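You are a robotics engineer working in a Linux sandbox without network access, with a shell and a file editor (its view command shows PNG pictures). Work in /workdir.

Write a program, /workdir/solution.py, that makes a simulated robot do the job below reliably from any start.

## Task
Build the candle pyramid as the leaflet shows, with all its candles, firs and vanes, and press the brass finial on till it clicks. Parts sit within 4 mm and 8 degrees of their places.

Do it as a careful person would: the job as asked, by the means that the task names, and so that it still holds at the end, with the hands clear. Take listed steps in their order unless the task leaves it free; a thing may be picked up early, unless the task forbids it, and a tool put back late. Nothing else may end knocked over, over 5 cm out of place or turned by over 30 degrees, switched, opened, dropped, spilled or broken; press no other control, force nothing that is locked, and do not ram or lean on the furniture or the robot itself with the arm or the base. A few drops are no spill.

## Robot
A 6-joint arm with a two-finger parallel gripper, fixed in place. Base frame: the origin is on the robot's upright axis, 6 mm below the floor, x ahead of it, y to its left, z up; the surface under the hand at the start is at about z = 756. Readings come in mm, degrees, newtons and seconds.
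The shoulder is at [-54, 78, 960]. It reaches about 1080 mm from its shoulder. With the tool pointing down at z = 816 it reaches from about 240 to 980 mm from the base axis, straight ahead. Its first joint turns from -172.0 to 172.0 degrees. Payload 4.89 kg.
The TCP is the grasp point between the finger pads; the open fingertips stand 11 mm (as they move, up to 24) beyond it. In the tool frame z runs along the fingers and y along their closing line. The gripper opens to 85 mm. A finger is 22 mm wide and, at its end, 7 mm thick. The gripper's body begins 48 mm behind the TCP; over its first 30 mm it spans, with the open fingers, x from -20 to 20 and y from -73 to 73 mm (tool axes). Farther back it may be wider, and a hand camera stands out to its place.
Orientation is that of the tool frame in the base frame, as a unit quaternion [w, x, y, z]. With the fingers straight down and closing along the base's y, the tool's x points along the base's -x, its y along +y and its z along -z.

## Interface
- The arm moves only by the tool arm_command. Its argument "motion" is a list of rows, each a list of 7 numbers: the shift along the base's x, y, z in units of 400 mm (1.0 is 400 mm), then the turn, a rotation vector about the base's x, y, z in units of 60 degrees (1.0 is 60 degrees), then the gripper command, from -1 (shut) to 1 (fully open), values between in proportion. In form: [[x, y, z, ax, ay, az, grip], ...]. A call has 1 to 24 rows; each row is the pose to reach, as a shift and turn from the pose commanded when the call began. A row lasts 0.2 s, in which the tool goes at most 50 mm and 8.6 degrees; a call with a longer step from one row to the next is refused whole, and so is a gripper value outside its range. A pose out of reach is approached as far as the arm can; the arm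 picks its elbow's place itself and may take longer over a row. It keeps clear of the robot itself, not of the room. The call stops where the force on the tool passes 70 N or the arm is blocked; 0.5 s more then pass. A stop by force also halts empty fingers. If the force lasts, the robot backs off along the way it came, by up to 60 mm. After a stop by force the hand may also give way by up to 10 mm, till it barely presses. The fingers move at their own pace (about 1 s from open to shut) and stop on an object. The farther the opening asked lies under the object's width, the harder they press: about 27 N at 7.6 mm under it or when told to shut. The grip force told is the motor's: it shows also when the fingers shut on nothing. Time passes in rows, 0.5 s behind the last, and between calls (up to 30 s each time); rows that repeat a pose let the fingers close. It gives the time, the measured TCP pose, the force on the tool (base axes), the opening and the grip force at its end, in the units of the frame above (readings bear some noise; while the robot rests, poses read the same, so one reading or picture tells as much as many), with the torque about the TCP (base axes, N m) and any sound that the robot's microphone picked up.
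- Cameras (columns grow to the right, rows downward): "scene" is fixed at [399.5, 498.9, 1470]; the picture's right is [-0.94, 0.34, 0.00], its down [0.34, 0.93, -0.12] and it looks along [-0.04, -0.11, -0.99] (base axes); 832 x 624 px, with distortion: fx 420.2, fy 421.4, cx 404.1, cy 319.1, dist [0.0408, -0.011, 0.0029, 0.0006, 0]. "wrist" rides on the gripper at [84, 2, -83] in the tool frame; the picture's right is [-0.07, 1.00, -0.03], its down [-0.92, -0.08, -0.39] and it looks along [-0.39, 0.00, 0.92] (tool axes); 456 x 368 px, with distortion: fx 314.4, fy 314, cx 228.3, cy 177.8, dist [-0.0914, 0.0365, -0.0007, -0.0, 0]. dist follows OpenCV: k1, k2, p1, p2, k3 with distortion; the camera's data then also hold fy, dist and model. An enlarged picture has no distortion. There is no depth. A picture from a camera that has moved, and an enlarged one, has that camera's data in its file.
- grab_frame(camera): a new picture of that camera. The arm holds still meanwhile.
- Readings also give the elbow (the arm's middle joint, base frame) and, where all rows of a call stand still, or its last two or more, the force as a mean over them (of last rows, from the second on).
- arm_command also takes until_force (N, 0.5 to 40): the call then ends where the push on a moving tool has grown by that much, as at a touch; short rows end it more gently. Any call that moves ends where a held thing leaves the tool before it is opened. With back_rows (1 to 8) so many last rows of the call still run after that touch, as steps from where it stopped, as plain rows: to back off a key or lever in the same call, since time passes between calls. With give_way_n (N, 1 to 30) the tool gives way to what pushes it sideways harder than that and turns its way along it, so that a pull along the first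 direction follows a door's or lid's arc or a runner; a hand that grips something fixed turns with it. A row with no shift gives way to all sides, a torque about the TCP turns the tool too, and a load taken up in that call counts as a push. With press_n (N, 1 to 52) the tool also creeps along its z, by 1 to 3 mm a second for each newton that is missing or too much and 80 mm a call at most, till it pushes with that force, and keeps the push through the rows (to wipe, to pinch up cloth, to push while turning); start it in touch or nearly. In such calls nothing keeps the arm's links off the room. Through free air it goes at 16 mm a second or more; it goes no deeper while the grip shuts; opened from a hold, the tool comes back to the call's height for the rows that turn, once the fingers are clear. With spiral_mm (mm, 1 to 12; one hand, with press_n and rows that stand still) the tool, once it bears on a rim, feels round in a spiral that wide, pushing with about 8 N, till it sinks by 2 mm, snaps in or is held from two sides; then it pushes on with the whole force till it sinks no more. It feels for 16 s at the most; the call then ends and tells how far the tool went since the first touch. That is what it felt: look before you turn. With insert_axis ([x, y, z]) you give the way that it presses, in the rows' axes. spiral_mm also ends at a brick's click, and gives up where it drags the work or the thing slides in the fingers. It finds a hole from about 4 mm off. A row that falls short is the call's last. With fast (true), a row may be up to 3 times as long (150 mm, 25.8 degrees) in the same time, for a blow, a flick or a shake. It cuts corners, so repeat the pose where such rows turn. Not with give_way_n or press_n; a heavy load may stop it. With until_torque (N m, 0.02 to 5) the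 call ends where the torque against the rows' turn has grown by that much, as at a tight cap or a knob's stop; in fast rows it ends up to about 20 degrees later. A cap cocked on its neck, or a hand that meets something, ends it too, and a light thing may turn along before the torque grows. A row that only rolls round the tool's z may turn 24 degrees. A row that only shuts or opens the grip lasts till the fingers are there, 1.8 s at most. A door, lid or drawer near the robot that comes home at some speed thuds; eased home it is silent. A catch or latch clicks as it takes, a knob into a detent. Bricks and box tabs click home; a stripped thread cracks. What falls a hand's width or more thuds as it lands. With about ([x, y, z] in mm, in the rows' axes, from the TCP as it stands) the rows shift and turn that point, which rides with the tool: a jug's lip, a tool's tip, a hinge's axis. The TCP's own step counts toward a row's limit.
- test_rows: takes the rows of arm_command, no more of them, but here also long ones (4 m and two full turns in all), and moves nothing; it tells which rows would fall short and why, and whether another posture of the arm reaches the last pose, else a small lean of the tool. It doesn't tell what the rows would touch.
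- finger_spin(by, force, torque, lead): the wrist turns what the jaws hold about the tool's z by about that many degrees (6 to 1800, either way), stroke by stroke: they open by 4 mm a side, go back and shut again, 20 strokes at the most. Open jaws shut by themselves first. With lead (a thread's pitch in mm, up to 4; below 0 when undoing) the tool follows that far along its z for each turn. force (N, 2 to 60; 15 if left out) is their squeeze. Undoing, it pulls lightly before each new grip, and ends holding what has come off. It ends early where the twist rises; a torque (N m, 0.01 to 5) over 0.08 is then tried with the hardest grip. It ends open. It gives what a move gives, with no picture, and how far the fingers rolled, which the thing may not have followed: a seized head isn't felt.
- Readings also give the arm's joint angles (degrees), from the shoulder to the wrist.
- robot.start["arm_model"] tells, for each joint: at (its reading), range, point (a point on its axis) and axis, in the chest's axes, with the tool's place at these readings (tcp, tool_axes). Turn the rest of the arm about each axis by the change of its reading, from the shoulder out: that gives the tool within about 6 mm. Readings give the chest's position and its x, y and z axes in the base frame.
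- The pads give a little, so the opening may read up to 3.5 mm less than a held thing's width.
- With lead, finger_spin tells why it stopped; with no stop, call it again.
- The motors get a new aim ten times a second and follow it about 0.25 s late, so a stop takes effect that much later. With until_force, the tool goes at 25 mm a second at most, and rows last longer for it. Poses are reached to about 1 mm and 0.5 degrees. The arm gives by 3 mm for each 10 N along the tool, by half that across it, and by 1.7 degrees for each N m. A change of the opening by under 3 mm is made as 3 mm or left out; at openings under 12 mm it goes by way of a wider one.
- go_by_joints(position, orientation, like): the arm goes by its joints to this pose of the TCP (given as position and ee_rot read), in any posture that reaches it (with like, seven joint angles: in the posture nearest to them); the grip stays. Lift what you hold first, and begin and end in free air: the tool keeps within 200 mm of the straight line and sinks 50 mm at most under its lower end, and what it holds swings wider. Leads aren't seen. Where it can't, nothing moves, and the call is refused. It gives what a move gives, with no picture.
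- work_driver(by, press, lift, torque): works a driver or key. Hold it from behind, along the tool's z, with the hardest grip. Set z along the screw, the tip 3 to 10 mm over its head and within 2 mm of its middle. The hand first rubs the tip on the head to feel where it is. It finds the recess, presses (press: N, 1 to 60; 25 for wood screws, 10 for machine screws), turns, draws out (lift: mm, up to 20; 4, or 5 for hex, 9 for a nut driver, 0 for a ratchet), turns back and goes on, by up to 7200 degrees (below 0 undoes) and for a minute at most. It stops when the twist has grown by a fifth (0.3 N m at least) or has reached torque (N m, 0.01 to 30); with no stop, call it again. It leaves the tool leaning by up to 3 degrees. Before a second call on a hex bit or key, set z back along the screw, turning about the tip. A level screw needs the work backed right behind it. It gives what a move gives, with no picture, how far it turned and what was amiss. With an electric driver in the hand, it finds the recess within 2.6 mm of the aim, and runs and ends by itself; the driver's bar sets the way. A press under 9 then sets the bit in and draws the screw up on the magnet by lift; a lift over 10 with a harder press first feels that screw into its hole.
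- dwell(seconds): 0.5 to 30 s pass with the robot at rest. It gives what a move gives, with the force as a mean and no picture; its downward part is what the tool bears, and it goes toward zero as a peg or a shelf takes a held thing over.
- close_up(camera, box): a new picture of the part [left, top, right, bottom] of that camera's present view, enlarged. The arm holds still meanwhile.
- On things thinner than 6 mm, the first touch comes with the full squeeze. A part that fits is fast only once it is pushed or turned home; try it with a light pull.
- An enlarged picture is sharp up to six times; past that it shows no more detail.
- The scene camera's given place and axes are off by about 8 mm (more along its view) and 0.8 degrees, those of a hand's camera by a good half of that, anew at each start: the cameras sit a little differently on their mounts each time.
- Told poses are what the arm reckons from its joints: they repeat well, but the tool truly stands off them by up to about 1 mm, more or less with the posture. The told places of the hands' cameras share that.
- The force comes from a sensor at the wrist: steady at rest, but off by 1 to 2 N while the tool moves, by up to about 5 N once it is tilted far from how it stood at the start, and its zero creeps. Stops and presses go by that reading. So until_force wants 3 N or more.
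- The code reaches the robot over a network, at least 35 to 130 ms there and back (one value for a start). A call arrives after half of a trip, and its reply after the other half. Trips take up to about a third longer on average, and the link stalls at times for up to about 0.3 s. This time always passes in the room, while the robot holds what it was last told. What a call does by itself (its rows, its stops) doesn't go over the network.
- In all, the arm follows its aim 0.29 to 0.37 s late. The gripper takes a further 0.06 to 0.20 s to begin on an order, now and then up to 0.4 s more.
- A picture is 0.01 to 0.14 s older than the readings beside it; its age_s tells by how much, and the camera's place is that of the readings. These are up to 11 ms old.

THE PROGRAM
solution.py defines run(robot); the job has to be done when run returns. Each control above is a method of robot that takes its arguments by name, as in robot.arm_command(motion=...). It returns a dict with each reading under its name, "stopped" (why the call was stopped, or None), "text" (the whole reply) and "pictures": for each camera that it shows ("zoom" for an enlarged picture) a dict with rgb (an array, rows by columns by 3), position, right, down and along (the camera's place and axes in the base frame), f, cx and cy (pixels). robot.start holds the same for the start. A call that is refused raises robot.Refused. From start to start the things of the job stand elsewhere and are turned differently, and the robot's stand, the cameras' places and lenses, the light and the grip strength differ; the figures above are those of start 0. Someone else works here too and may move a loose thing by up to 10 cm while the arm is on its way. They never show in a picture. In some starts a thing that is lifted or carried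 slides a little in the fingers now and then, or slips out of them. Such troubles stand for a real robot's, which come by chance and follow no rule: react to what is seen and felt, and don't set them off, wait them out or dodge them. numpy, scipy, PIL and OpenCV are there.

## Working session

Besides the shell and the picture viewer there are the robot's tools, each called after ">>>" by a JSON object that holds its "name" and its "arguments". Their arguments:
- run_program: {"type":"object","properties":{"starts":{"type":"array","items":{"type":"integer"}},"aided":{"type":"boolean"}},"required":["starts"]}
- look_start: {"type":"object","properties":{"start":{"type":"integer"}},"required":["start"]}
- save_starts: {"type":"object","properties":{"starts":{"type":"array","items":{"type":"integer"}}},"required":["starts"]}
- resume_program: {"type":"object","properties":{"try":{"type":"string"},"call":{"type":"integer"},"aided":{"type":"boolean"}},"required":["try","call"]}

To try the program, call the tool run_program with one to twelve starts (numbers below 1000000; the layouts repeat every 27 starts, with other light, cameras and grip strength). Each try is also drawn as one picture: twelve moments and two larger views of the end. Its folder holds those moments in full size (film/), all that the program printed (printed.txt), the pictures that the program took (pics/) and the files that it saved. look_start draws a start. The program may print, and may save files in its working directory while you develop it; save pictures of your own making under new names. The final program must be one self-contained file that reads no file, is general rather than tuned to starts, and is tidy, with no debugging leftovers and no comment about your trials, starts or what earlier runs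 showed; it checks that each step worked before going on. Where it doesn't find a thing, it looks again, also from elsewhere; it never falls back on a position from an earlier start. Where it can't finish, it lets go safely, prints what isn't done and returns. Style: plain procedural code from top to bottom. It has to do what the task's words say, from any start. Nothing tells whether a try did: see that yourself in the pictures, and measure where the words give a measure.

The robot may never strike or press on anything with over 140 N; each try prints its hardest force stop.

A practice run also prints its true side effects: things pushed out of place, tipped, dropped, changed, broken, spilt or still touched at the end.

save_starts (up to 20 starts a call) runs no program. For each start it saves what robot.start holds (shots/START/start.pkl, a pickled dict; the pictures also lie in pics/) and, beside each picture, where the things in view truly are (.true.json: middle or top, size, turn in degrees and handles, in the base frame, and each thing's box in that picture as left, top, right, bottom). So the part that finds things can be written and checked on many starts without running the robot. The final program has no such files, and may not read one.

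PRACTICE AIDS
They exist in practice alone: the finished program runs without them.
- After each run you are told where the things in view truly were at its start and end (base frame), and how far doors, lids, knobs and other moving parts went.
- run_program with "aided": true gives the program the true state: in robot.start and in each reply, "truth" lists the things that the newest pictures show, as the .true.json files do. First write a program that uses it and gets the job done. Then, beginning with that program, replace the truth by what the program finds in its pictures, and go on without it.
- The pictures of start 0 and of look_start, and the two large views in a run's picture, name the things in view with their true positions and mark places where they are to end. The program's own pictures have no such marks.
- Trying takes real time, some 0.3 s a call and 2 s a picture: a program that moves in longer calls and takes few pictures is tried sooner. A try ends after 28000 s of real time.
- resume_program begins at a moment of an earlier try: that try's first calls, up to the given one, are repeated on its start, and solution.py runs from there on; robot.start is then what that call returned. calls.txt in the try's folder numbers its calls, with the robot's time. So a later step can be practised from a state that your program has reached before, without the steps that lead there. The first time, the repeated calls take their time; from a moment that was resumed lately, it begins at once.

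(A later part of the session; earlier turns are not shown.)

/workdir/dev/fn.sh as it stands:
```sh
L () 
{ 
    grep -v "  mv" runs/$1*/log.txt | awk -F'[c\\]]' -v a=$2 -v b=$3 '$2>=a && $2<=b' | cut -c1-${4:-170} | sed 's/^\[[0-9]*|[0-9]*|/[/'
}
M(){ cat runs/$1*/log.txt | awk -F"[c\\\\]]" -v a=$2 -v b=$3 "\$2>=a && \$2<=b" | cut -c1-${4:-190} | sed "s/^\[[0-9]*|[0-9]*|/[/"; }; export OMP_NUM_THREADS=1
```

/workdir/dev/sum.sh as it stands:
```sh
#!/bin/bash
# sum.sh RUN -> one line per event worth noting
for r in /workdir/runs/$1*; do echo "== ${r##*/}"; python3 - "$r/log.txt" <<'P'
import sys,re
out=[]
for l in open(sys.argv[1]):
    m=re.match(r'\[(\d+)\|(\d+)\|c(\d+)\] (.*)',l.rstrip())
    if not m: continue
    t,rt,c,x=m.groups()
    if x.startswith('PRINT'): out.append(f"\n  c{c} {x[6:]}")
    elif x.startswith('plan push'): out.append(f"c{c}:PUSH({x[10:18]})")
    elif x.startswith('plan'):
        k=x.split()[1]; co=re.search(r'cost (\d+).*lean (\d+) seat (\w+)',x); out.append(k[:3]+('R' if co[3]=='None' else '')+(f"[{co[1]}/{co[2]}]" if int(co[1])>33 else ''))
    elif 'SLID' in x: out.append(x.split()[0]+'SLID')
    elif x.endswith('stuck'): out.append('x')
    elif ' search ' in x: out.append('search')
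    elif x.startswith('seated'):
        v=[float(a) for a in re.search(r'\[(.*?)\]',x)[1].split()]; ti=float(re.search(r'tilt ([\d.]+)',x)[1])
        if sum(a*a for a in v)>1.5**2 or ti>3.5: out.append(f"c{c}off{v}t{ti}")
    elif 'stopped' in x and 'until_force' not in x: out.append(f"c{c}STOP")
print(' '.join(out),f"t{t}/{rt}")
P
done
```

>>> {"name": "run_program", "arguments": {"starts": [220,221,222,223,224,231,232,233,237,238,239,240]}}

```text
start 220: the program ran to its end; ended at 1244 s after 937 calls; force stops 0; side effects: none; picture: runs/020_start220/film.png
truly, at the start (base frame, mm): red pyramid candle middle [754.0, 363.0, 792.0], turned -178.0 degrees; red pyramid candle middle [759.0, 429.0, 792.0], turned -141.0 degrees; red pyramid candle middle [766.0, 473.0, 792.0], turned -9.0 degrees; red pyramid candle middle [773.0, 517.0, 792.0], turned 74.0 degrees; white turntable middle [440.0, 466.0, 773.0], turned -16.0 degrees; green peg fir middle [908.0, 419.0, 775.0], turned 85.0 degrees; green peg fir middle [897.0, 351.0, 775.0], turned 47.0 degrees; green peg fir middle [650.0, 333.0, 775.0], turned 64.0 degrees; pyramid shaft middle [794.0, 369.0, 825.0], turned -153.0 degrees; turned pillar middle [831.0, 430.0, 818.0], turned -9.0 degrees; turned pillar middle [840.0, 487.0, 818.0], turned -9.0 degrees; pyramid crossbar middle [805.0, 603.0, 762.0], turned -24.0 degrees; vane hub middle [561.0, 409.0, 764.0], turned -17.0 degrees; pyramid vane middle [297.0, 450.0, 770.0], turned 171.0 degrees; pyramid vane middle [304.0, 497.0, 770.0], turned 171.0 degrees; pyramid vane middle [312.0, 544.0, 770.0], turned 171.0 degrees
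truly, at the end (base frame, mm): red pyramid candle middle [646.0, 513.0, 809.0], turned 55.0 degrees; red pyramid candle middle [660.0, 603.0, 809.0], turned -152.0 degrees; red pyramid candle middle [484.0, 631.0, 809.0], turned 11.0 degrees; red pyramid candle middle [470.0, 541.0, 809.0], turned 75.0 degrees; white turntable middle [565.0, 572.0, 793.0], turned -9.0 degrees; green peg fir middle [544.0, 547.0, 804.0], turned -95.0 degrees; green peg fir middle [597.0, 567.0, 804.0], turned 51.0 degrees; turned pillar middle [629.0, 562.0, 821.0], turned -6.0 degrees; turned pillar middle [501.0, 582.0, 821.0], turned 5.0 degrees; pyramid crossbar middle [565.0, 573.0, 874.0], turned -9.0 degrees; vane hub middle [566.0, 572.0, 908.0], turned -10.0 degrees; pyramid vane middle [503.0, 583.0, 916.0], turned 170.0 degrees; pyramid vane middle [525.0, 523.0, 916.0], turned -130.0 degrees; pyramid vane middle [629.0, 561.0, 915.0], turned -10.0 degrees; pyramid vane middle [587.0, 512.0, 915.0], turned -70.0 degrees; pyramid vane middle [544.0, 632.0, 916.0], turned 110.0 degrees
The pyramid is built.

start 221: the program ran to its end; ended at 1281 s after 991 calls; force stops 0; side effects: none; picture: runs/020_start221/film.png
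truly, at the start (base frame, mm): red pyramid candle middle [754.0, 296.0, 796.0], turned -65.0 degrees; red pyramid candle middle [761.0, 341.0, 796.0], turned -58.0 degrees; red pyramid candle middle [768.0, 387.0, 796.0], turned -41.0 degrees; red pyramid candle middle [757.0, 454.0, 796.0], turned 49.0 degrees; white turntable middle [431.0, 341.0, 777.0], turned -72.0 degrees; green peg fir middle [663.0, 307.0, 787.0], turned 15.0 degrees; green peg fir middle [757.0, 257.0, 787.0], turned 3.0 degrees; green peg fir middle [787.0, 223.0, 779.0], turned 72.0 degrees; pyramid shaft middle [842.0, 423.0, 830.0], turned -136.0 degrees; turned pillar middle [836.0, 342.0, 824.0], turned -16.0 degrees; turned pillar middle [827.0, 284.0, 824.0], turned -176.0 degrees; pyramid crossbar middle [799.0, 503.0, 766.0], turned -171.0 degrees; vane hub middle [556.0, 341.0, 768.0], turned -124.0 degrees; pyramid vane middle [282.0, 366.0, 774.0], turned 171.0 degrees; pyramid vane middle [289.0, 414.0, 774.0], turned 171.0 degrees; pyramid vane middle [297.0, 463.0, 774.0], turned 171.0 degrees
truly, at the end (base frame, mm): red pyramid candle middle [462.0, 459.0, 814.0], turned -67.0 degrees; red pyramid candle middle [659.0, 523.0, 814.0], turned -39.0 degrees; red pyramid candle middle [644.0, 430.0, 814.0], turned -58.0 degrees; red pyramid candle middle [476.0, 552.0, 814.0], turned 56.0 degrees; white turntable middle [561.0, 491.0, 797.0], turned -10.0 degrees; green peg fir middle [549.0, 523.0, 808.0], turned 75.0 degrees; green peg fir middle [539.0, 465.0, 808.0], turned 176.0 degrees; turned pillar middle [627.0, 481.0, 827.0], turned -3.0 degrees; turned pillar middle [494.0, 502.0, 827.0], turned -160.0 degrees; pyramid crossbar middle [561.0, 491.0, 882.0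], turned 171.0 degrees; vane hub middle [560.0, 492.0, 917.0], turned -128.0 degrees; pyramid vane middle [519.0, 439.0, 924.0], turned -128.0 degrees; pyramid vane middle [494.0, 501.0, 924.0], turned 172.0 degrees; pyramid vane middle [585.0, 430.0, 925.0], turned -68.0 degrees; pyramid vane middle [626.0, 482.0, 925.0], turned -8.0 degrees; pyramid vane middle [535.0, 553.0, 924.0], turned 112.0 degrees
Setback: a finial slipped out of the fingers.
The pyramid is built.

start 222: the program ran to its end; ended at 1251 s after 948 calls; force stops 0; side effects: none; picture: runs/020_start222/film.png
truly, at the start (base frame, mm): red pyramid candle middle [741.0, 467.0, 782.0], turned 104.0 degrees; red pyramid candle middle [716.0, 524.0, 782.0], turned 57.0 degrees; red pyramid candle middle [715.0, 568.0, 782.0], turned -41.0 degrees; red pyramid candle middle [711.0, 636.0, 782.0], turned -96.0 degrees; white turntable middle [421.0, 473.0, 763.0], turned -95.0 degrees; green peg fir middle [626.0, 452.0, 773.0], turned 47.0 degrees; green peg fir middle [882.0, 578.0, 765.0], turned -50.0 degrees; green peg fir middle [866.0, 518.0, 765.0], turned 57.0 degrees; pyramid shaft middle [787.0, 483.0, 814.0], turned 9.0 degrees; turned pillar middle [785.0, 539.0, 807.0], turned 2.0 degrees; turned pillar middle [783.0, 594.0, 807.0], turned 2.0 degrees; pyramid crossbar middle [811.0, 706.0, 753.0], turned 69.0 degrees; vane hub middle [512.0, 429.0, 754.0], turned -179.0 degrees; pyramid vane middle [239.0, 387.0, 743.0], turned 147.0 degrees; pyramid vane middle [269.0, 507.0, 761.0], turned -178.0 degrees; pyramid vane middle [267.0, 553.0, 761.0], turned -178.0 degrees
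truly, at the end (base frame, mm): red pyramid candle middle [590.0, 673.0, 798.0], turned 91.0 degrees; red pyramid candle middle [420.0, 578.0, 798.0], turned 51.0 degrees; red pyramid candle middle [593.0, 585.0, 798.0], turned -36.0 degrees; red pyramid candle middle [416.0, 667.0, 798.0], turned -89.0 degrees; white turntable middle [505.0, 626.0, 783.0], turned -118.0 degrees; green peg fir middle [488.0, 653.0, 793.0], turned 120.0 degrees; green peg fir middle [538.0, 627.0, 793.0], turned 83.0 degrees; green peg fir middle [490.0, 597.0, 793.0], turned 56.0 degrees; pyramid shaft middle [505.0, 626.0, 848.0], turned 11.0 degrees; turned pillar middle [567.0, 629.0, 810.0], turned 19.0 degrees; turned pillar middle [442.0, 624.0, 810.0], turned -28.0 degrees; pyramid crossbar middle [505.0, 626.0, 862.0], turned 2.0 degrees; vane hub middle [505.0, 626.0, 895.0], turned 124.0 degrees; pyramid vane middle [533.0, 682.0, 902.0], turned 64.0 degrees; pyramid vane middle [470.0, 678.0, 902.0], turned 124.0 degrees; pyramid vane middle [477.0, 570.0, 902.0], turned -116.0 degrees
The pyramid is built.

start 223: the program ran to its end; ended at 2124 s after 1482 calls; force stops 0; side effects: none; picture: runs/020_start223/film.png
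truly, at the start (base frame, mm): red pyramid candle middle [628.0, 480.0, 799.0], turned -129.0 degrees; red pyramid candle middle [591.0, 558.0, 799.0], turned -68.0 degrees; red pyramid candle middle [640.0, 579.0, 799.0], turned -62.0 degrees; red pyramid candle middle [596.0, 641.0, 799.0], turned 113.0 degrees; white turntable middle [294.0, 473.0, 780.0], turned -13.0 degrees; green peg fir middle [719.0, 632.0, 790.0], turned 131.0 degrees; green peg fir middle [514.0, 490.0, 790.0], turned -87.0 degrees; green peg fir middle [757.0, 456.0, 783.0], turned -32.0 degrees; pyramid shaft middle [662.0, 615.0, 832.0], turned 53.0 degrees; turned pillar middle [688.0, 559.0, 825.0], turned 94.0 degrees; turned pillar middle [669.0, 479.0, 825.0], turned -43.0 degrees; pyramid crossbar middle [689.0, 728.0, 770.0], turned 62.0 degrees; vane hub middle [430.0, 473.0, 772.0], turned -177.0 degrees; pyramid vane middle [160.0, 507.0, 778.0], turned 179.0 degrees; pyramid vane middle [160.0, 554.0, 778.0], turned 179.0 degrees; pyramid vane middle [161.0, 601.0, 778.0], turned 179.0 degrees
truly, at the end (base frame, mm): red pyramid candle middle [319.0, 710.0, 816.0], turned -87.0 degrees; red pyramid candle middle [496.0, 707.0, 816.0], turned -58.0 degrees; red pyramid candle middle [495.0, 617.0, 816.0], turned -41.0 degrees; red pyramid candle middle [318.0, 620.0, 816.0], turned 124.0 degrees; white turntable middle [407.0, 663.0, 800.0], turned -1.0 degrees; green peg fir middle [440.0, 663.0, 811.0], turned -31.0 degrees; pyramid shaft middle [407.0, 664.0, 867.0], turned 55.0 degrees; turned pillar middle [343.0, 665.0, 829.0], turned 127.0 degrees; turned pillar middle [472.0, 662.0, 829.0], turned -27.0 degrees; pyramid crossbar middle [407.0, 664.0, 881.0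], turned -1.0 degrees; vane hub middle [407.0, 664.0, 915.0], turned -179.0 degrees; pyramid vane middle [376.0, 608.0, 922.0], turned -119.0 degrees; pyramid vane middle [471.0, 665.0, 922.0], turned 1.0 degrees; pyramid vane middle [343.0, 663.0, 922.0], turned -179.0 degrees; pyramid vane middle [437.0, 720.0, 922.0], turned 61.0 degrees; pyramid vane middle [374.0, 718.0, 922.0], turned 121.0 degrees
Setback: a finial slipped out of the fingers.
Setback: a finial slipped out of the fingers.
Setback: a finial is not where it was.
Setback: a finial is not where it was.
Setback: no finial can be found.
Setback: a finial is not where it was.
Setback: no finial can be found.
Setback: no finial can be found.
Setback: no finial can be found.
Setback: no finial can be found.
Setback: no finial can be found.
Setback: no finial can be found.
Setback: no finial can be found.
Setback: no finial can be found.
Setback: no finial can be found.
Not done: finial.

start 224: the program ran to its end; ended at 2063 s after 1489 calls; force stops 1, the hardest at 135 N; side effects: none; picture: runs/020_start224/film.png
truly, at the start (base frame, mm): red pyramid candle middle [731.0, 203.0, 796.0], turned 59.0 degrees; red pyramid candle middle [741.0, 246.0, 796.0], turned -13.0 degrees; red pyramid candle middle [752.0, 289.0, 796.0], turned -84.0 degrees; red pyramid candle middle [781.0, 313.0, 796.0], turned 166.0 degrees; white turntable middle [406.0, 307.0, 777.0], turned 58.0 degrees; green peg fir middle [628.0, 190.0, 787.0], turned 55.0 degrees; green peg fir middle [849.0, 253.0, 787.0], turned -70.0 degrees; green peg fir middle [643.0, 283.0, 787.0], turned -27.0 degrees; pyramid shaft middle [788.0, 233.0, 829.0], turned -151.0 degrees; turned pillar middle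 [774.0, 202.0, 822.0], turned -168.0 degrees; turned pillar middle [797.0, 291.0, 822.0], turned -26.0 degrees; pyramid crossbar middle [874.0, 439.0, 767.0], turned -156.0 degrees; vane hub middle [520.0, 253.0, 769.0], turned -39.0 degrees; pyramid vane middle [220.0, 264.0, 761.0], turned 144.0 degrees; pyramid vane middle [299.0, 352.0, 775.0], turned 166.0 degrees; pyramid vane middle [310.0, 397.0, 775.0], turned 166.0 degrees
truly, at the end (base frame, mm): red pyramid candle middle [487.0, 468.0, 813.0], turned 78.0 degrees; red pyramid candle middle [638.0, 339.0, 813.0], turned -80.0 degrees; red pyramid candle middle [466.0, 381.0, 813.0], turned -87.0 degrees; red pyramid candle middle [659.0, 426.0, 813.0], turned 77.0 degrees; white turntable middle [562.0, 403.0, 797.0], turned 106.0 degrees; green peg fir middle [594.0, 395.0, 808.0], turned 57.0 degrees; green peg fir middle [539.0, 380.0, 808.0], turned -25.0 degrees; green peg fir middle [554.0, 435.0, 808.0], turned 12.0 degrees; pyramid shaft middle [563.0, 403.0, 863.0], turned -29.0 degrees; turned pillar middle [624.0, 389.0, 825.0], turned -156.0 degrees; turned pillar middle [500.0, 418.0, 825.0], turned 0.0 degrees; pyramid crossbar middle [562.0, 403.0, 878.0], turned 167.0 degrees; vane hub middle [563.0, 403.0, 912.0], turned -15.0 degrees; pyramid vane middle [547.0, 464.0, 919.0], turned 105.0 degrees; pyramid vane middle [502.0, 420.0, 919.0], turned 165.0 degrees; pyramid vane middle [519.0, 358.0, 919.0], turned -135.0 degrees
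Setback: no shaft can be found.
Setback: no shaft can be found.
Setback: no shaft can be found.
Setback: no shaft can be found.
Setback: no shaft can be found.
Setback: a vane is not where it was.
Setback: the fingers did not close on the vane as they should.
The pyramid is built.

start 231: the program ran to its end; ended at 1147 s after 923 calls; force stops 0; side effects: none; picture: runs/020_start231/film.png
truly, at the start (base frame, mm): red pyramid candle middle [725.0, 417.0, 790.0], turned 25.0 degrees; red pyramid candle middle [727.0, 491.0, 790.0], turned -40.0 degrees; red pyramid candle middle [751.0, 522.0, 790.0], turned -13.0 degrees; red pyramid candle middle [736.0, 581.0, 790.0], turned -107.0 degrees; white turntable middle [386.0, 483.0, 771.0], turned -166.0 degrees; green peg fir middle [343.0, 576.0, 781.0], turned 60.0 degrees; green peg fir middle [355.0, 412.0, 773.0], turned 94.0 degrees; green peg fir middle [881.0, 494.0, 773.0], turned 77.0 degrees; pyramid shaft middle [816.0, 427.0, 823.0], turned -148.0 degrees; turned pillar middle [800.0, 497.0, 816.0], turned 155.0 degrees; turned pillar middle [806.0, 554.0, 816.0], turned -6.0 degrees; pyramid crossbar middle [817.0, 683.0, 760.0], turned 81.0 degrees; vane hub middle [577.0, 403.0, 760.0], turned 165.0 degrees; pyramid vane middle [261.0, 487.0, 768.0], turned 174.0 degrees; pyramid vane middle [265.0, 534.0, 768.0], turned 174.0 degrees; pyramid vane middle [270.0, 582.0, 768.0], turned 174.0 degrees
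truly, at the end (base frame, mm): red pyramid candle middle [618.0, 662.0, 807.0], turned 40.0 degrees; red pyramid candle middle [609.0, 570.0, 807.0], turned -29.0 degrees; red pyramid candle middle [439.0, 679.0, 807.0], turned 23.0 degrees; red pyramid candle middle [430.0, 587.0, 807.0], turned -84.0 degrees; white turntable middle [524.0, 624.0, 791.0], turned -125.0 degrees; green peg fir middle [557.0, 621.0, 802.0], turned 74.0 degrees; green peg fir middle [510.0, 655.0, 802.0], turned 163.0 degrees; green peg fir middle [505.0, 597.0, 802.0], turned -97.0 degrees; turned pillar middle [588.0, 619.0, 819.0], turned 155.0 degrees; turned pillar middle [459.0, 631.0, 819.0], turned 20.0 degrees; pyramid crossbar middle [524.0, 625.0, 873.0], turned -5.0 degrees; vane hub middle [524.0, 625.0, 908.0], turned 178.0 degrees; pyramid vane middle [460.0, 627.0, 915.0], turned 178.0 degrees; pyramid vane middle [589.0, 622.0, 915.0], turned -2.0 degrees; pyramid vane middle [489.0, 570.0, 915.0], turned -122.0 degrees; pyramid vane middle [559.0, 679.0, 915.0], turned 58.0 degrees
The pyramid is built.

start 232: the program ran to its end; ended at 1258 s after 938 calls; force stops 0; side effects: none; picture: runs/020_start232/film.png
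truly, at the start (base frame, mm): red pyramid candle middle [799.0, 283.0, 790.0], turned 123.0 degrees; red pyramid candle middle [810.0, 329.0, 790.0], turned -14.0 degrees; red pyramid candle middle [821.0, 374.0, 790.0], turned 4.0 degrees; red pyramid candle middle [833.0, 419.0, 790.0], turned -14.0 degrees; white turntable middle [474.0, 358.0, 770.0], turned -145.0 degrees; green peg fir middle [948.0, 253.0, 772.0], turned 78.0 degrees; green peg fir middle [887.0, 194.0, 772.0], turned 107.0 degrees; green peg fir middle [934.0, 301.0, 780.0], turned 41.0 degrees; pyramid shaft middle [853.0, 250.0, 824.0], turned -33.0 degrees; turned pillar middle [885.0, 323.0, 817.0], turned -14.0 degrees; turned pillar middle [900.0, 381.0, 817.0], turned -14.0 degrees; pyramid crossbar middle [932.0, 490.0, 759.0], turned 69.0 degrees; vane hub middle [615.0, 344.0, 761.0], turned -95.0 degrees; pyramid vane middle [285.0, 369.0, 755.0], turned 17.0 degrees; pyramid vane middle [344.0, 444.0, 767.0], turned 166.0 degrees; pyramid vane middle [356.0, 492.0, 767.0], turned 166.0 degrees
truly, at the end (base frame, mm): red pyramid candle middle [725.0, 520.0, 808.0], turned 128.0 degrees; red pyramid candle middle [521.0, 473.0, 808.0], turned -20.0 degrees; red pyramid candle middle [701.0, 428.0, 808.0], turned 22.0 degrees; red pyramid candle middle [544.0, 565.0, 808.0], turned 4.0 degrees; white turntable middle [622.0, 497.0, 791.0], turned -136.0 degrees; green peg fir middle [656.0, 488.0, 802.0], turned 13.0 degrees; green peg fir middle [598.0, 473.0, 802.0], turned 151.0 degrees; green peg fir middle [614.0, 530.0, 802.0], turned -129.0 degrees; pyramid shaft middle [623.0, 496.0, 861.0], turned -15.0 degrees; turned pillar middle [557.0, 513.0, 820.0], turned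 0.0 degrees; turned pillar middle [688.0, 480.0, 820.0], turned -26.0 degrees; pyramid crossbar middle [623.0, 497.0, 876.0], turned -14.0 degrees; vane hub middle [623.0, 497.0, 912.0], turned -75.0 degrees; pyramid vane middle [575.0, 449.0, 919.0], turned -135.0 degrees; pyramid vane middle [558.0, 513.0, 919.0], turned 165.0 degrees; pyramid vane middle [687.0, 480.0, 919.0], turned -15.0 degrees
The pyramid is built.

start 233: the program ran to its end; ended at 1205 s after 939 calls; force stops 0; side effects: none; picture: runs/020_start233/film.png
truly, at the start (base frame, mm): red pyramid candle middle [553.0, 526.0, 784.0], turned -41.0 degrees; red pyramid candle middle [539.0, 592.0, 784.0], turned -168.0 degrees; red pyramid candle middle [509.0, 643.0, 784.0], turned -6.0 degrees; red pyramid candle middle [549.0, 674.0, 784.0], turned -2.0 degrees; white turntable middle [213.0, 486.0, 765.0], turned -38.0 degrees; green peg fir middle [458.0, 641.0, 783.0], turned -148.0 degrees; green peg fir middle [676.0, 503.0, 767.0], turned -20.0 degrees; green peg fir middle [675.0, 650.0, 767.0], turned -40.0 degrees; pyramid shaft middle [588.0, 558.0, 817.0], turned 73.0 degrees; turned pillar middle [609.0, 615.0, 811.0], turned 114.0 degrees; turned pillar middle [600.0, 673.0, 811.0], turned 59.0 degrees; pyramid crossbar middle [559.0, 779.0, 754.0], turned -179.0 degrees; vane hub middle [311.0, 537.0, 756.0], turned 74.0 degrees; pyramid vane middle [32.0, 400.0, 746.0], turned 175.0 degrees; pyramid vane middle [76.0, 521.0, 762.0], turned -171.0 degrees; pyramid vane middle [69.0, 569.0, 762.0], turned -171.0 degrees
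truly, at the end (base frame, mm): red pyramid candle middle [404.0, 641.0, 801.0], turned 13.0 degrees; red pyramid candle middle [210.0, 705.0, 801.0], turned -96.0 degrees; red pyramid candle middle [390.0, 732.0, 801.0], turned 9.0 degrees; red pyramid candle middle [224.0, 613.0, 801.0], turned 36.0 degrees; white turntable middle [307.0, 673.0, 785.0], turned 9.0 degrees; green peg fir middle [286.0, 699.0, 796.0], turned -84.0 degrees; green peg fir middle [295.0, 642.0, 796.0], turned 21.0 degrees; turned pillar middle [372.0, 683.0, 814.0], turned 118.0 degrees; turned pillar middle [242.0, 664.0, 814.0], turned 85.0 degrees; pyramid crossbar middle [308.0, 673.0, 868.0], turned -172.0 degrees; vane hub middle [308.0, 672.0, 903.0], turned 70.0 degrees; pyramid vane middle [330.0, 733.0, 910.0], turned 70.0 degrees; pyramid vane middle [266.0, 722.0, 911.0], turned 130.0 degrees; pyramid vane middle [372.0, 683.0, 910.0], turned 10.0 degrees; pyramid vane middle [285.0, 611.0, 910.0], turned -110.0 degrees; pyramid vane middle [349.0, 622.0, 909.0], turned -50.0 degrees
The pyramid is built.

start 237: the program ran to its end; ended at 1296 s after 980 calls; force stops 0; side effects: none; picture: runs/020_start237/film.png
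truly, at the start (base frame, mm): red pyramid candle middle [552.0, 587.0, 797.0], turned 125.0 degrees; red pyramid candle middle [530.0, 652.0, 797.0], turned -141.0 degrees; red pyramid candle middle [505.0, 693.0, 797.0], turned -170.0 degrees; red pyramid candle middle [520.0, 740.0, 797.0], turned 112.0 degrees; white turntable middle [241.0, 575.0, 778.0], turned -142.0 degrees; green peg fir middle [365.0, 529.0, 780.0], turned 23.0 degrees; green peg fir middle [507.0, 544.0, 780.0], turned 6.0 degrees; green peg fir middle [579.0, 616.0, 788.0], turned 40.0 degrees; pyramid shaft middle [626.0, 616.0, 829.0], turned 65.0 degrees; turned pillar middle [599.0, 673.0, 823.0], turned -117.0 degrees; turned pillar middle [593.0, 729.0, 823.0], turned 7.0 degrees; pyramid crossbar middle [583.0, 903.0, 766.0], turned 104.0 degrees; vane hub middle [338.0, 607.0, 769.0], turned 125.0 degrees; pyramid vane middle [81.0, 549.0, 775.0], turned -173.0 degrees; pyramid vane middle [76.0, 596.0, 775.0], turned -173.0 degrees; pyramid vane middle [70.0, 643.0, 775.0], turned -173.0 degrees
truly, at the end (base frame, mm): red pyramid candle middle [400.0, 703.0, 814.0], turned 142.0 degrees; red pyramid candle middle [212.0, 772.0, 814.0], turned -153.0 degrees; red pyramid candle middle [389.0, 793.0, 814.0], turned -172.0 degrees; red pyramid candle middle [223.0, 682.0, 814.0], turned 147.0 degrees; white turntable middle [306.0, 737.0, 798.0], turned -112.0 degrees; green peg fir middle [293.0, 707.0, 809.0], turned -1.0 degrees; green peg fir middle [339.0, 741.0, 809.0], turned -21.0 degrees; turned pillar middle [242.0, 730.0, 826.0], turned -113.0 degrees; turned pillar middle [370.0, 745.0, 826.0], turned 7.0 degrees; pyramid crossbar middle [306.0, 738.0, 879.0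], turned -173.0 degrees; vane hub middle [306.0, 738.0, 913.0], turned 128.0 degrees; pyramid vane middle [242.0, 729.0, 920.0], turned -172.0 degrees; pyramid vane middle [345.0, 687.0, 920.0], turned -52.0 degrees; pyramid vane middle [267.0, 788.0, 920.0], turned 128.0 degrees; pyramid vane middle [281.0, 679.0, 920.0], turned -112.0 degrees; pyramid vane middle [330.0, 797.0, 920.0], turned 68.0 degrees
The pyramid is built.

start 238: the program ran to its end; ended at 1248 s after 934 calls; force stops 0; side effects: none; picture: runs/020_start238/film.png
truly, at the start (base frame, mm): red pyramid candle middle [582.0, 507.0, 785.0], turned -173.0 degrees; red pyramid candle middle [563.0, 598.0, 785.0], turned -37.0 degrees; red pyramid candle middle [552.0, 627.0, 785.0], turned 153.0 degrees; red pyramid candle middle [556.0, 691.0, 785.0], turned 29.0 degrees; white turntable middle [284.0, 482.0, 765.0], turned 100.0 degrees; green peg fir middle [457.0, 586.0, 776.0], turned 92.0 degrees; green peg fir middle [561.0, 473.0, 768.0], turned 19.0 degrees; green peg fir middle [741.0, 527.0, 768.0], turned 23.0 degrees; pyramid shaft middle [670.0, 518.0, 818.0], turned -129.0 degrees; turned pillar middle [658.0, 602.0, 812.0], turned 8.0 degrees; turned pillar middle [649.0, 660.0, 812.0], turned 8.0 degrees; pyramid crossbar middle [659.0, 798.0, 755.0], turned 39.0 degrees; vane hub middle [464.0, 472.0, 757.0], turned -62.0 degrees; pyramid vane middle [108.0, 421.0, 750.0], turned 124.0 degrees; pyramid vane middle [120.0, 512.0, 763.0], turned -172.0 degrees; pyramid vane middle [113.0, 560.0, 763.0], turned -172.0 degrees
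truly, at the end (base frame, mm): red pyramid candle middle [438.0, 722.0, 802.0], turned -144.0 degrees; red pyramid candle middle [257.0, 696.0, 802.0], turned -60.0 degrees; red pyramid candle middle [270.0, 604.0, 802.0], turned 160.0 degrees; red pyramid candle middle [451.0, 629.0, 802.0], turned 38.0 degrees; white turntable middle [354.0, 663.0, 786.0], turned 130.0 degrees; green peg fir middle [388.0, 668.0, 797.0], turned 20.0 degrees; green peg fir middle [342.0, 631.0, 797.0], turned -48.0 degrees; turned pillar middle [420.0, 672.0, 815.0], turned 9.0 degrees; turned pillar middle [288.0, 653.0, 815.0], turned 23.0 degrees; pyramid crossbar middle [355.0, 663.0, 870.0], turned 8.0 degrees; vane hub middle [354.0, 663.0, 905.0], turned -49.0 degrees; pyramid vane middle [332.0, 601.0, 912.0], turned -109.0 degrees; pyramid vane middle [419.0, 676.0, 912.0], turned 11.0 degrees; pyramid vane middle [397.0, 614.0, 912.0], turned -49.0 degrees; pyramid vane middle [311.0, 713.0, 911.0], turned 131.0 degrees; pyramid vane middle [290.0, 651.0, 912.0], turned -169.0 degrees
The pyramid is built.

start 239: the program ran to its end; ended at 1532 s after 1098 calls; force stops 0; side effects: none; picture: runs/020_start239/film.png
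truly, at the start (base frame, mm): red pyramid candle middle [568.0, 488.0, 790.0], turned 171.0 degrees; red pyramid candle middle [567.0, 532.0, 790.0], turned 126.0 degrees; red pyramid candle middle [565.0, 576.0, 790.0], turned 99.0 degrees; red pyramid candle middle [564.0, 620.0, 790.0], turned -11.0 degrees; white turntable middle [228.0, 452.0, 771.0], turned 168.0 degrees; green peg fir middle [589.0, 457.0, 781.0], turned 105.0 degrees; green peg fir middle [516.0, 414.0, 774.0], turned 3.0 degrees; green peg fir middle [436.0, 488.0, 781.0], turned 62.0 degrees; pyramid shaft middle [620.0, 481.0, 823.0], turned -94.0 degrees; turned pillar middle [637.0, 547.0, 816.0], turned 2.0 degrees; turned pillar middle [635.0, 603.0, 816.0], turned -65.0 degrees; pyramid crossbar middle [663.0, 747.0, 761.0], turned -77.0 degrees; vane hub middle [338.0, 440.0, 763.0], turned -163.0 degrees; pyramid vane middle [114.0, 467.0, 769.0], turned -178.0 degrees; pyramid vane middle [113.0, 514.0, 769.0], turned -178.0 degrees; pyramid vane middle [111.0, 561.0, 769.0], turned -178.0 degrees
truly, at the end (base frame, mm): red pyramid candle middle [262.0, 676.0, 807.0], turned -87.0 degrees; red pyramid candle middle [438.0, 683.0, 807.0], turned 145.0 degrees; red pyramid candle middle [441.0, 592.0, 807.0], turned 95.0 degrees; red pyramid candle middle [265.0, 586.0, 807.0], turned 16.0 degrees; white turntable middle [352.0, 634.0, 791.0], turned 122.0 degrees; green peg fir middle [336.0, 605.0, 802.0], turned 72.0 degrees; green peg fir middle [385.0, 635.0, 802.0], turned 6.0 degrees; turned pillar middle [415.0, 636.0, 819.0], turned 4.0 degrees; turned pillar middle [288.0, 632.0, 819.0], turned -64.0 degrees; pyramid crossbar middle [352.0, 634.0, 872.0], turned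 -178.0 degrees; vane hub middle [352.0, 634.0, 906.0], turned -176.0 degrees; pyramid vane middle [317.0, 687.0, 912.0], turned 124.0 degrees; pyramid vane middle [415.0, 638.0, 913.0], turned 4.0 degrees; pyramid vane middle [387.0, 581.0, 913.0], turned -56.0 degrees; pyramid vane middle [380.0, 691.0, 913.0], turned 64.0 degrees; pyramid vane middle [289.0, 630.0, 912.0], turned -176.0 degrees
Setback: a vane slipped out of the fingers.
Setback: the vane is not in its place.
Setback: the vane did not stay where it was put.
The pyramid is built.

start 240: the program ran to its end; ended at 1237 s after 1007 calls; force stops 0; side effects: none; picture: runs/020_start240/film.png
truly, at the start (base frame, mm): red pyramid candle middle [818.0, 250.0, 801.0], turned 127.0 degrees; red pyramid candle middle [828.0, 295.0, 801.0], turned 62.0 degrees; red pyramid candle middle [839.0, 339.0, 801.0], turned 117.0 degrees; red pyramid candle middle [823.0, 378.0, 801.0], turned -130.0 degrees; white turntable middle [500.0, 311.0, 781.0], turned 5.0 degrees; green peg fir middle [873.0, 354.0, 792.0], turned 146.0 degrees; green peg fir middle [490.0, 439.0, 792.0], turned -70.0 degrees; green peg fir middle [710.0, 314.0, 792.0], turned 40.0 degrees; pyramid shaft middle [915.0, 348.0, 834.0], turned 163.0 degrees; turned pillar middle [902.0, 291.0, 828.0], turned -13.0 degrees; turned pillar middle [889.0, 209.0, 828.0], turned 119.0 degrees; pyramid crossbar middle [965.0, 443.0, 771.0], turned -36.0 degrees; vane hub middle [619.0, 299.0, 773.0], turned -179.0 degrees; pyramid vane middle [358.0, 350.0, 779.0], turned 167.0 degrees; pyramid vane middle [369.0, 397.0, 779.0], turned 167.0 degrees; pyramid vane middle [380.0, 444.0, 779.0], turned 167.0 degrees
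truly, at the end (base frame, mm): red pyramid candle middle [562.0, 521.0, 818.0], turned 130.0 degrees; red pyramid candle middle [720.0, 389.0, 818.0], turned 72.0 degrees; red pyramid candle middle [541.0, 430.0, 818.0], turned 84.0 degrees; red pyramid candle middle [740.0, 480.0, 818.0], turned -116.0 degrees; white turntable middle [640.0, 455.0, 802.0], turned -11.0 degrees; green peg fir middle [673.0, 448.0, 813.0], turned 148.0 degrees; green peg fir middle [618.0, 429.0, 813.0], turned -61.0 degrees; green peg fir middle [630.0, 487.0, 813.0], turned 110.0 degrees; turned pillar middle [705.0, 440.0, 831.0], turned -3.0 degrees; turned pillar middle [576.0, 469.0, 831.0], turned 151.0 degrees; pyramid crossbar middle [640.0, 455.0, 885.0], turned -13.0 degrees; vane hub middle [641.0, 454.0, 920.0], turned -71.0 degrees; pyramid vane middle [662.0, 392.0, 927.0], turned -71.0 degrees; pyramid vane middle [577.0, 467.0, 928.0], turned 169.0 degrees; pyramid vane middle [598.0, 405.0, 927.0], turned -131.0 degrees; pyramid vane middle [684.0, 503.0, 928.0], turned 49.0 degrees
Setback: a hub is not where it was.
The pyramid is built.
```

```bash
cd /workdir && dev/sum.sh 020 | cut -c1-260; cp solution.py cache/solution_020.py
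```

```text
== 020_start220
can can can can tur fir fir fir sha pil pil finR[42/50] cro hub van van van van van van c885off[0.05, 1.19, 1.02]t3.1 fin c927off[-0.39, 0.11, 1.66]t0.3 
  c937 The pyramid is built. t1244/1708
== 020_start221
can can can can tur fir fir fir sha pil #67SLID pil finR finR[39/50] c549STOP 
  c549 Setback: a finial slipped out of the fingers. search finR[40/50] cro hub van van van c815off[-0.03, 0.13, 0.98]t3.6 van van van c941off[-0.27, 0.61, 1.05]t4.1 fin c982off[0.51, 0.46, 1.59]t0.1 
  c991 The pyramid is built. t1281/1739
== 020_start222
can can can can tur fir fir fir sha pil #63SLID pil finR[43/50] cro hub van van van #114SLID van van[35/14] van #138SLID c897off[-0.21, 1.81, 0.99]t3.5 fin #147SLID c939off[0.96, -0.14, 1.38]t1.4 
  c948 The pyramid is built. t1251/1704
== 020_start223
can can can can tur fir fir fir sha pil pil finR 
  c538 Setback: a finial slipped out of the fingers. search finR[34/23] c570STOP 
  c570 Setback: a finial slipped out of the fingers. search 
  c643 Setback: a finial is not where it was. search cro x 
  c724 Setback: a finial is not where it was. search 
  c779 Setback: no finial can be found. 
  c822 Setback: a finial is not where it was. search hub 
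  c931 Setback: no finial can be found. 
  c964 Setback: no finial can be found. 
  c1009 Setback: no finial can be found. van van van van van van c1262off[-0.14, 0.12, 0.71]t3.9 
  c1297 Setback: no finial can be found. 
  c1334 Setback: no finial can be found. 
  c1371 Setback: no finial can be found. 
  c1404 Setback: no finial can be found. 
  c1437 Setback: no finial can be found. 
  c1478 Setback: no finial can be found. 
  c1482 Not done: finial. t2124/2546
== 020_start224
can search can can can tur fir fir c386off[-1.84, 0.09, 1.32]t0.1 fir 
  c484 Setback: no shaft can be found. 
  c549 Setback: no shaft can be found. 
  c614 Setback: no shaft can be found. 
  c679 Setback: no shaft can be found. 
  c740 Setback: no shaft can be found. sha x x x pil pil finR finR[53/46] cro hub 
  c1071 Setback: a vane is not where it was. search vanR[72/25] c1091STOP 
  c1091 Setback: the fingers did not close on the vane as they should. van search van van van van van[40/36] c1435off[-0.32, -1.77, 1.24]t2.7 fin c1477off[-0.37, -0.22, 1.59]t0.1 
  c1489 The pyramid is built. t2063/2680
== 020_start231
can can can can tur fir fir fir sha pil pil finR[41/50] cro hub van van van c751off[-0.36, 0.1, 1.6]t3.6 van van van fin 
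  c923 The pyramid is built. t1147/1542
== 020_start232
can can can can tur #32SLID fir fir fir sha #57SLID pil pil finR[42/45] cro hub van #97SLID van van van van van c889off[-0.14, -0.53, 0.94]t3.8 fin c930off[-0.02, -0.24, 1.67]t0.2 
  c938 The pyramid is built. t1258/1706
== 020_start233
can can can can tur fir fir fir sha pil pil finR[43/50] cro hub van van van c752off[-0.23, 0.15, 1.12]t3.6 van van van fin c923off[0.69, -0.4, 1.61]t0.3 
  c939 The pyramid is built. t1205/1823
== 020_start237
can can can can tur fir fir x fir #57SLID sha pil #69SLID pil #73SLID finR[47/50] croR[41/40] cro hub van c710off[-0.21, -0.24, 0.87]t3.6 van #114SLID van van van van c926off[-0.39, -1.29, 1.28]t2.9 fin c968off[0.13, -0.05, 1.65]t0.2 
  c980 The pyramid is built. t1296/1949
== 020_start238
can can can can tur fir fir fir sha pil pil finR[38/50] cro hub van van #106SLID van van van c839off[0.03, -0.22, 0.78]t3.6 van c881off[-0.25, 0.93, 1.17]t3.3 fin c923off[0.9, -0.33, 1.92]t0.4 
  c934 The pyramid is built. t1248/1612
== 020_start239
can can can can tur fir fir fir sha pil x x pil finR[34/3] finR[41/50] cro #93SLID hub van[35/1] van van van c837off[-0.24, -0.01, 0.85]t3.6 van c879off[-0.33, 0.05, 1.36]t3.6 van c895STOP 
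  c895 Setback: a vane slipped out of the fingers. search van[37/23] 
  c950 Setback: the vane is not in its place. search vanR[37/18] 
  c989 Setback: the vane did not stay where it was put. search van[40/32] fin #176SLID c1088off[-0.9, -0.79, 1.6]t0.6 
  c1098 The pyramid is built. t1532/1979
== 020_start240
can can can can tur fir fir fir sha pil pil finR[49/35] croR[48/22] cro hub 
  c646 Setback: a hub is not where it was. search hub van c742off[-0.68, 0.16, 1.41]t3.5 van van van van van fin c998off[-0.23, -0.27, 1.8]t0.3 
  c1007 The pyramid is built. t1237/1675
```

View /workdir/runs/020_start223/film.png

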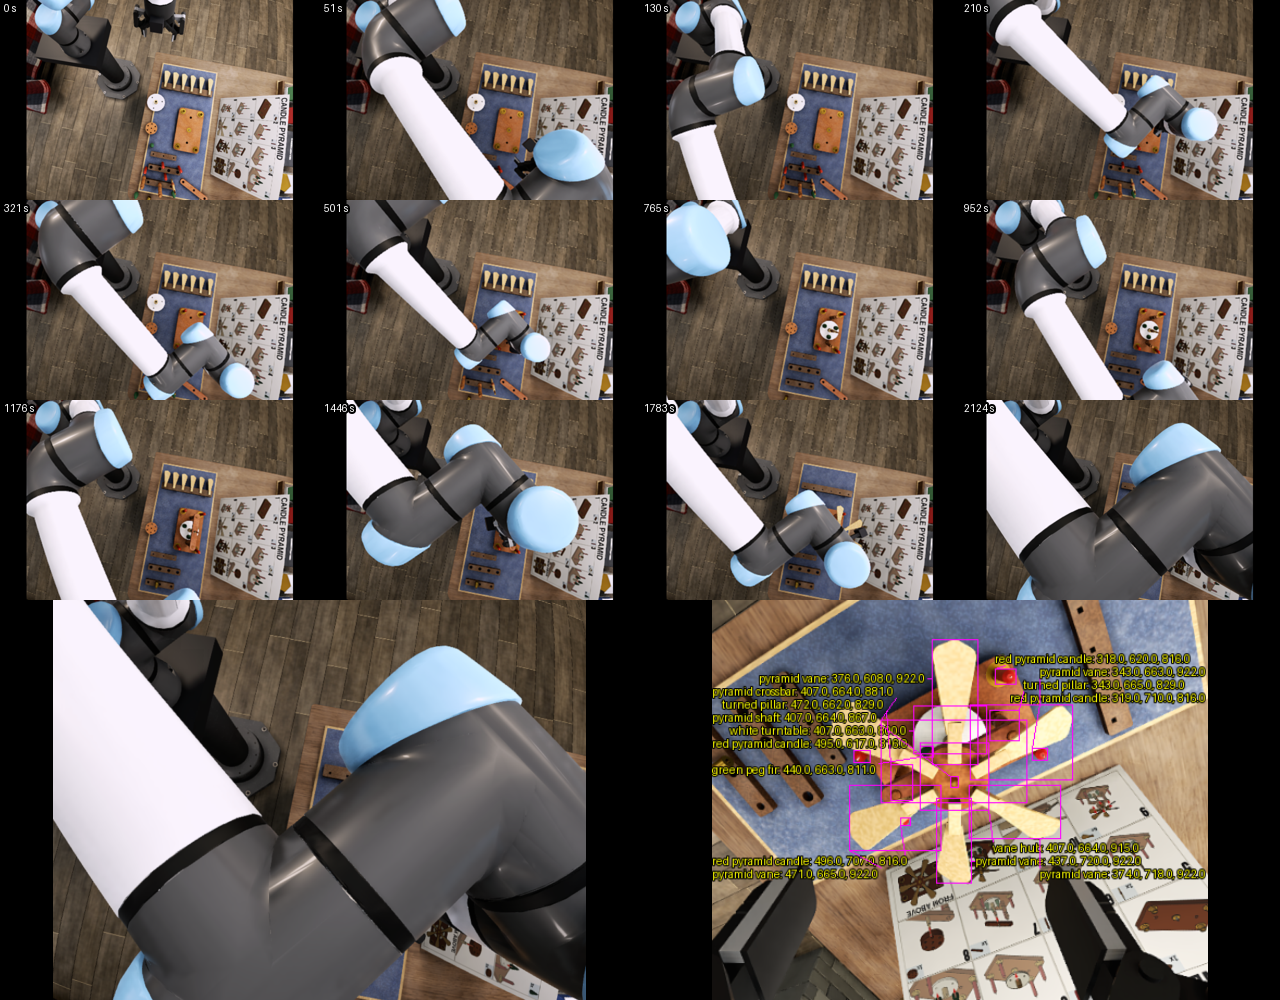

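```bash
cd /workdir && . dev/fn.sh && M 020_start224 1060 1100 250; echo; M 020_start223 520 575 220
```

```text
[c1060]   mv  [563.4 403.3 926.4] e [ 0.5 -0.1  1.5] F [ 0.4 -0.4  4.3] T [0.07, 0.07, 0.01] w 58.0  
[c1060] insert hub [0. 0.] got [ 0.23 -0.47 -0.6 ]
[c1061]   mv  [563.5 403.4 926.4] e [ 0.6 -0.   0.3] F [ 0.1 -0.3  2.9] T [0.05, 0.04, 0.01] w 58.0  
[c1067] #146 fit hub 2 d[-0.36 -0.27 -0.08] r[ 0.5 -0.4  0.1] s0.73 m0.71 n109 tilt0.4 z151.3
[c1067] #147 fit hub 2 d[-0. -0.  0.] r[0. 0. 0.] s0.73 m0.71 n109 tilt0.4 z151.3
[c1067] seated hub [ 0.37 -0.38 -0.68] tilt 0.3 yaw 60.1
[c1067] ===== vane
[c1070]   mv  [233.  265.2 985.3] e [ 79.3  11.8 102.4] F [ 0.5 -0.4  0.3] T [0.05, 0.1, 0.02] w 65.5 out of reach {'out of reach, approached as far as the arm can': "row 1 (row 1: the arm would meet the robot's body; short by 32.0 mm and 7
[c1071]   mv  [233.  265.2 985.3] e [ -6.9 -74.9 103. ] F [ 0.7 -0.5  0.2] T [0.06, 0.14, 0.03] w 65.5 out of reach {'out of reach, approached as far as the arm can': "row 1 (row 1: the arm would meet the robot's body; short by 42.0 mm and 
[c1071] #148 fit vane 0 d[0. 0. 0.] r[0. 0. 0.] s0.00 m0.00 n0 tilt46.5 z2.1
[c1071] PRINT Setback: a vane is not where it was.
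[c1073]   mv  [233.  265.2 985.3] e [  0.1   0.1 -50. ] F [ 0.6 -0.4  0. ] T [0.05, 0.12, 0.02] w 65.5 out of reach {'out of reach, approached as far as the arm can': "row 2 (row 2: the arm would meet the robot's body; short by 25.0 mm and 
[c1073] ===== vane
[c1080]   mv  [236.7 302.5 988.1] e [104.   26.2   4.1] F [ 0.4 -0.5  0. ] T [0.07, 0.09, 0.02] w 85.1 out of reach {'out of reach, approached as far as the arm can': "row 2 (row 2: the arm would meet the robot's body; short by 36.0 mm and 
[c1080] #149 search vane [(array([-246.,  -70.,   15.]), 0.74), (array([-246.,   24.,   15.]), 0.71), (array([-246.,  -23.,   15.]), 0.7), (array([-300.,  248.,   -0.]), 0.66), (array([-247.,  118.,   15.]), 0.66), (array([-303., -175.,    
[c1081]   mv  [237.2 301.2 988.2] e [ 3.  18.8  1. ] F [ 0.6 -0.3 -0.3] T [0.04, 0.11, 0.01] w 85.1 out of reach {'out of reach, approached as far as the arm can': "row 2 (row 2: the arm would meet the robot's body; short by 1.0 mm and 8.0 
[c1082]   mv  [237.2 301.2 988.1] e [44.2 23.7 57. ] F [ 0.4 -0.6 -0.3] T [0.08, 0.08, 0.0] w 85.1 out of reach {'out of reach, approached as far as the arm can': "row 1 (row 1: the arm would meet the robot's body; short by 6.0 mm and 8.0 d
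[c1085] #150 fit vane 1 d[-0.12  0.1   0.31] r[ 0.4  0.  -0. ] s0.69 m0.69 n50 tilt46.1 z3.6
[c1085] plan vane [-303. -175.    1.] cost 72 w 14.5 lean 25 seat None tip [ 5.4 -0.9  5.7]
[c1088] #151 fit vane 1 d[ 0.96 -0.98 -0.01] r[ 0. -0.  0.] s0.65 m0.65 n51 tilt46.1 z3.6
[c1089]   mv {'until_force': 6} [254.5 231.1 807.5] e [-0.3 -0.3  0.5] F [-0.9  0.7  0.1] T [-0.12, -0.11, 0.03] w 21.7  
[c1090]   mv {'until_force': 5} [255.3 232.  790.9] e [-0.1 -0.3 -0.1] F [-0.9  0.6 -0.1] T [-0.09, -0.09, 0.02] w 21.7  
[c1091]   mv  [255.6 232.  790.5] e [ 0.2 -0.2 -0.5] F [-1.27 -1.35  6.31] T [-0.01, -0.01, 0.0] w 0.0 stopped in row 2: the force on the tool passed its limit at  {'stops so far': '1, the hardest at 135 N', 'stopped in row 2': 'the force o
[c1091] width 0.0 11.08329609633352 14.521386208812544
[c1091] PRINT Setback: the fingers did not close on the vane as they should.
[c1092]   mv  [255.2 231.8 791.1] e [-0.4 -0.2  0.6] F [-0.75  0.38 -0.43] T [-0.05, -0.04, 0.01] w 2.1  {'stops so far': '1, the hardest at 135 N'}
[c1093]   mv  [252.9 229.1 840.9] e [-0.5  0.1  0.5] F [-1.2  0.1 -0.8] T [0.01, -0.08, -0.03] w 2.1  {'stops so far': '1, the hardest at 135 N'}
[c1093] ===== vane
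[c1094]   mv  [333.1 677.7 983.6] e [-0.2 -0.1 -0.1] F [ 0.  -0.7  0.2] T [0.11, 0.03, 0.02] w 2.1  {'stops so far': '1, the hardest at 135 N'}
[c1096]   mv  [281.7 623.1 885.9] e [-0.  -0.1  0.5] F [ 0.3 -0.5  0.2] T [0.07, 0.07, 0.02] w 2.1  {'stops so far': '1, the hardest at 135 N'}
[c1098]   mv  [285.3 746.2 884.9] e [-0.3  0.3  0.2] F [ 0.  -0.8 -0.2] T [0.1, 0.02, 0.0] w 2.1  {'stops so far': '1, the hardest at 135 N'}
[c1099] #152 fit vane 2 d[-0.2  -0.04 -0.16] r[ 0.3 -0.4  0.2] s0.65 m0.65 n102 tilt31.9 z4.5
[c1099] plan vane [-300.  248.   -1.] cost 19 w 11.1 lean 30 seat 5 tip [6.1 0.  4.7]
[c1100]   mv  [285.4 746.  884.9] e [-0.1  0.   0.1] F [-0.06 -0.59 -0.18] T [0.06, 0.03, 0.0] w 18.1  {'stops so far': '1, the hardest at 135 N'}

[c524] #76 fit pillar 2 d[ 0.14 -0.15  0.28] r[-0.1 -0.1 -0.3] s0.61 m0.76 n99 tilt0.1 z3.4
[c524] seated pillar [-0.56 -0.05  0.53] tilt 0.1 yaw 15.0
[c524] ===== finial
[c530] #77 fit finial 2 d[ 0.34 -0.39 -0.4 ] r[ 1.4 -0.8  0.1] s0.76 m1.27 n104 tilt89.6 z0.9
[c530] plan finial [371. -97.   1.] cost 25 w 17.0 lean 21 seat None tip [0.3 0.  7.6]
[c533] #78 fit finial 1 d[-0.25  0.43  0.  ] r[ 0.   0.  -0.2] s0.74 m1.23 n51 tilt89.6 z0.9
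[c534]   mv {'until_force': 6} [772.4 513.3 804. ] e [-0.5 -0.2  0.6] F [1.  1.9 1.4] T [-0.26, 0.09, 0.11] w 23.5  
[c535]   mv {'until_force': 5} [772.9 515.5 787.4] e [-0.5  0.1 -0.1] F [1.3 1.6 1.7] T [-0.23, 0.12, 0.11] w 23.5  
[c538]   mv {'until_force': 8} [773.1 515.6 809.3] e [-0.2  0.2 -0.2] F [1.6 1.5 0.7] T [-0.21, 0.21, 0.1] w 7.1 stopped in row 10: the held thing left the tool; the command {'stopped in row 10': 'the held thing
[c538] PRINT Setback: a finial slipped out of the fingers.
[c540] ===== finial
[c554] #79 fit finial 2 d[-0.08  0.12  0.04] r[-1.   1.  -0.7] s0.78 m1.29 n104 tilt89.6 z0.4
[c554] #80 search finial [(array([ 370., -110.,    0.]), 0.51)]
[c560] #81 fit finial 2 d[0.17 0.09 0.22] r[-0.   0.1  0. ] s0.77 m1.29 n102 tilt89.7 z0.6
[c560] plan finial [ 370. -110.    1.] cost 34 w 17.0 lean 23 seat None tip [-0.9 -0.2  8.1]
[c563] #82 fit finial 1 d[-0.03 -0.04  0.  ] r[-0.  -0.  -0.1] s0.74 m1.24 n51 tilt89.7 z0.7
[c564]   mv {'until_force': 6} [771.8 495.6 803.5] e [ 0.1  0.4 -0.2] F [1.7 1.7 1.8] T [-0.28, 0.18, 0.16] w 23.1  
[c565]   mv {'until_force': 5} [772.4 498.3 787.9] e [-0.1 -0.4 -0.2] F [1.7 1.8 1.5] T [-0.26, 0.18, 0.15] w 23.1  
[c568]   mv {'until_force': 8} [772.2 498.4 810.5] e [-0.3 -0.2  0.5] F [1.7 1.3 0.9] T [-0.18, 0.2, 0.12] w 16.7  
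[c569] #83 hold d[-0.19 -0.2  -0.23] r[-0.   0.  -0.1] s0.75 g0.28 | slid d[-0.11 -0.19 -0.46] r[ 0.2  0.1 -0.2] s0.77 g0.38 
[c570]   mv  [625.5 572.6 889.5] e [370.3  40.4  73.1] F [1.4 1.  0.9] T [-0.12, 0.19, 0.06] w 8.5 stopped in row 9: the held thing left the tool; the commande {'stopped in row 9': 'the held thing left the tool;
[c570] PRINT Setback: a finial slipped out of the fingers.
[c572] ===== finial
```

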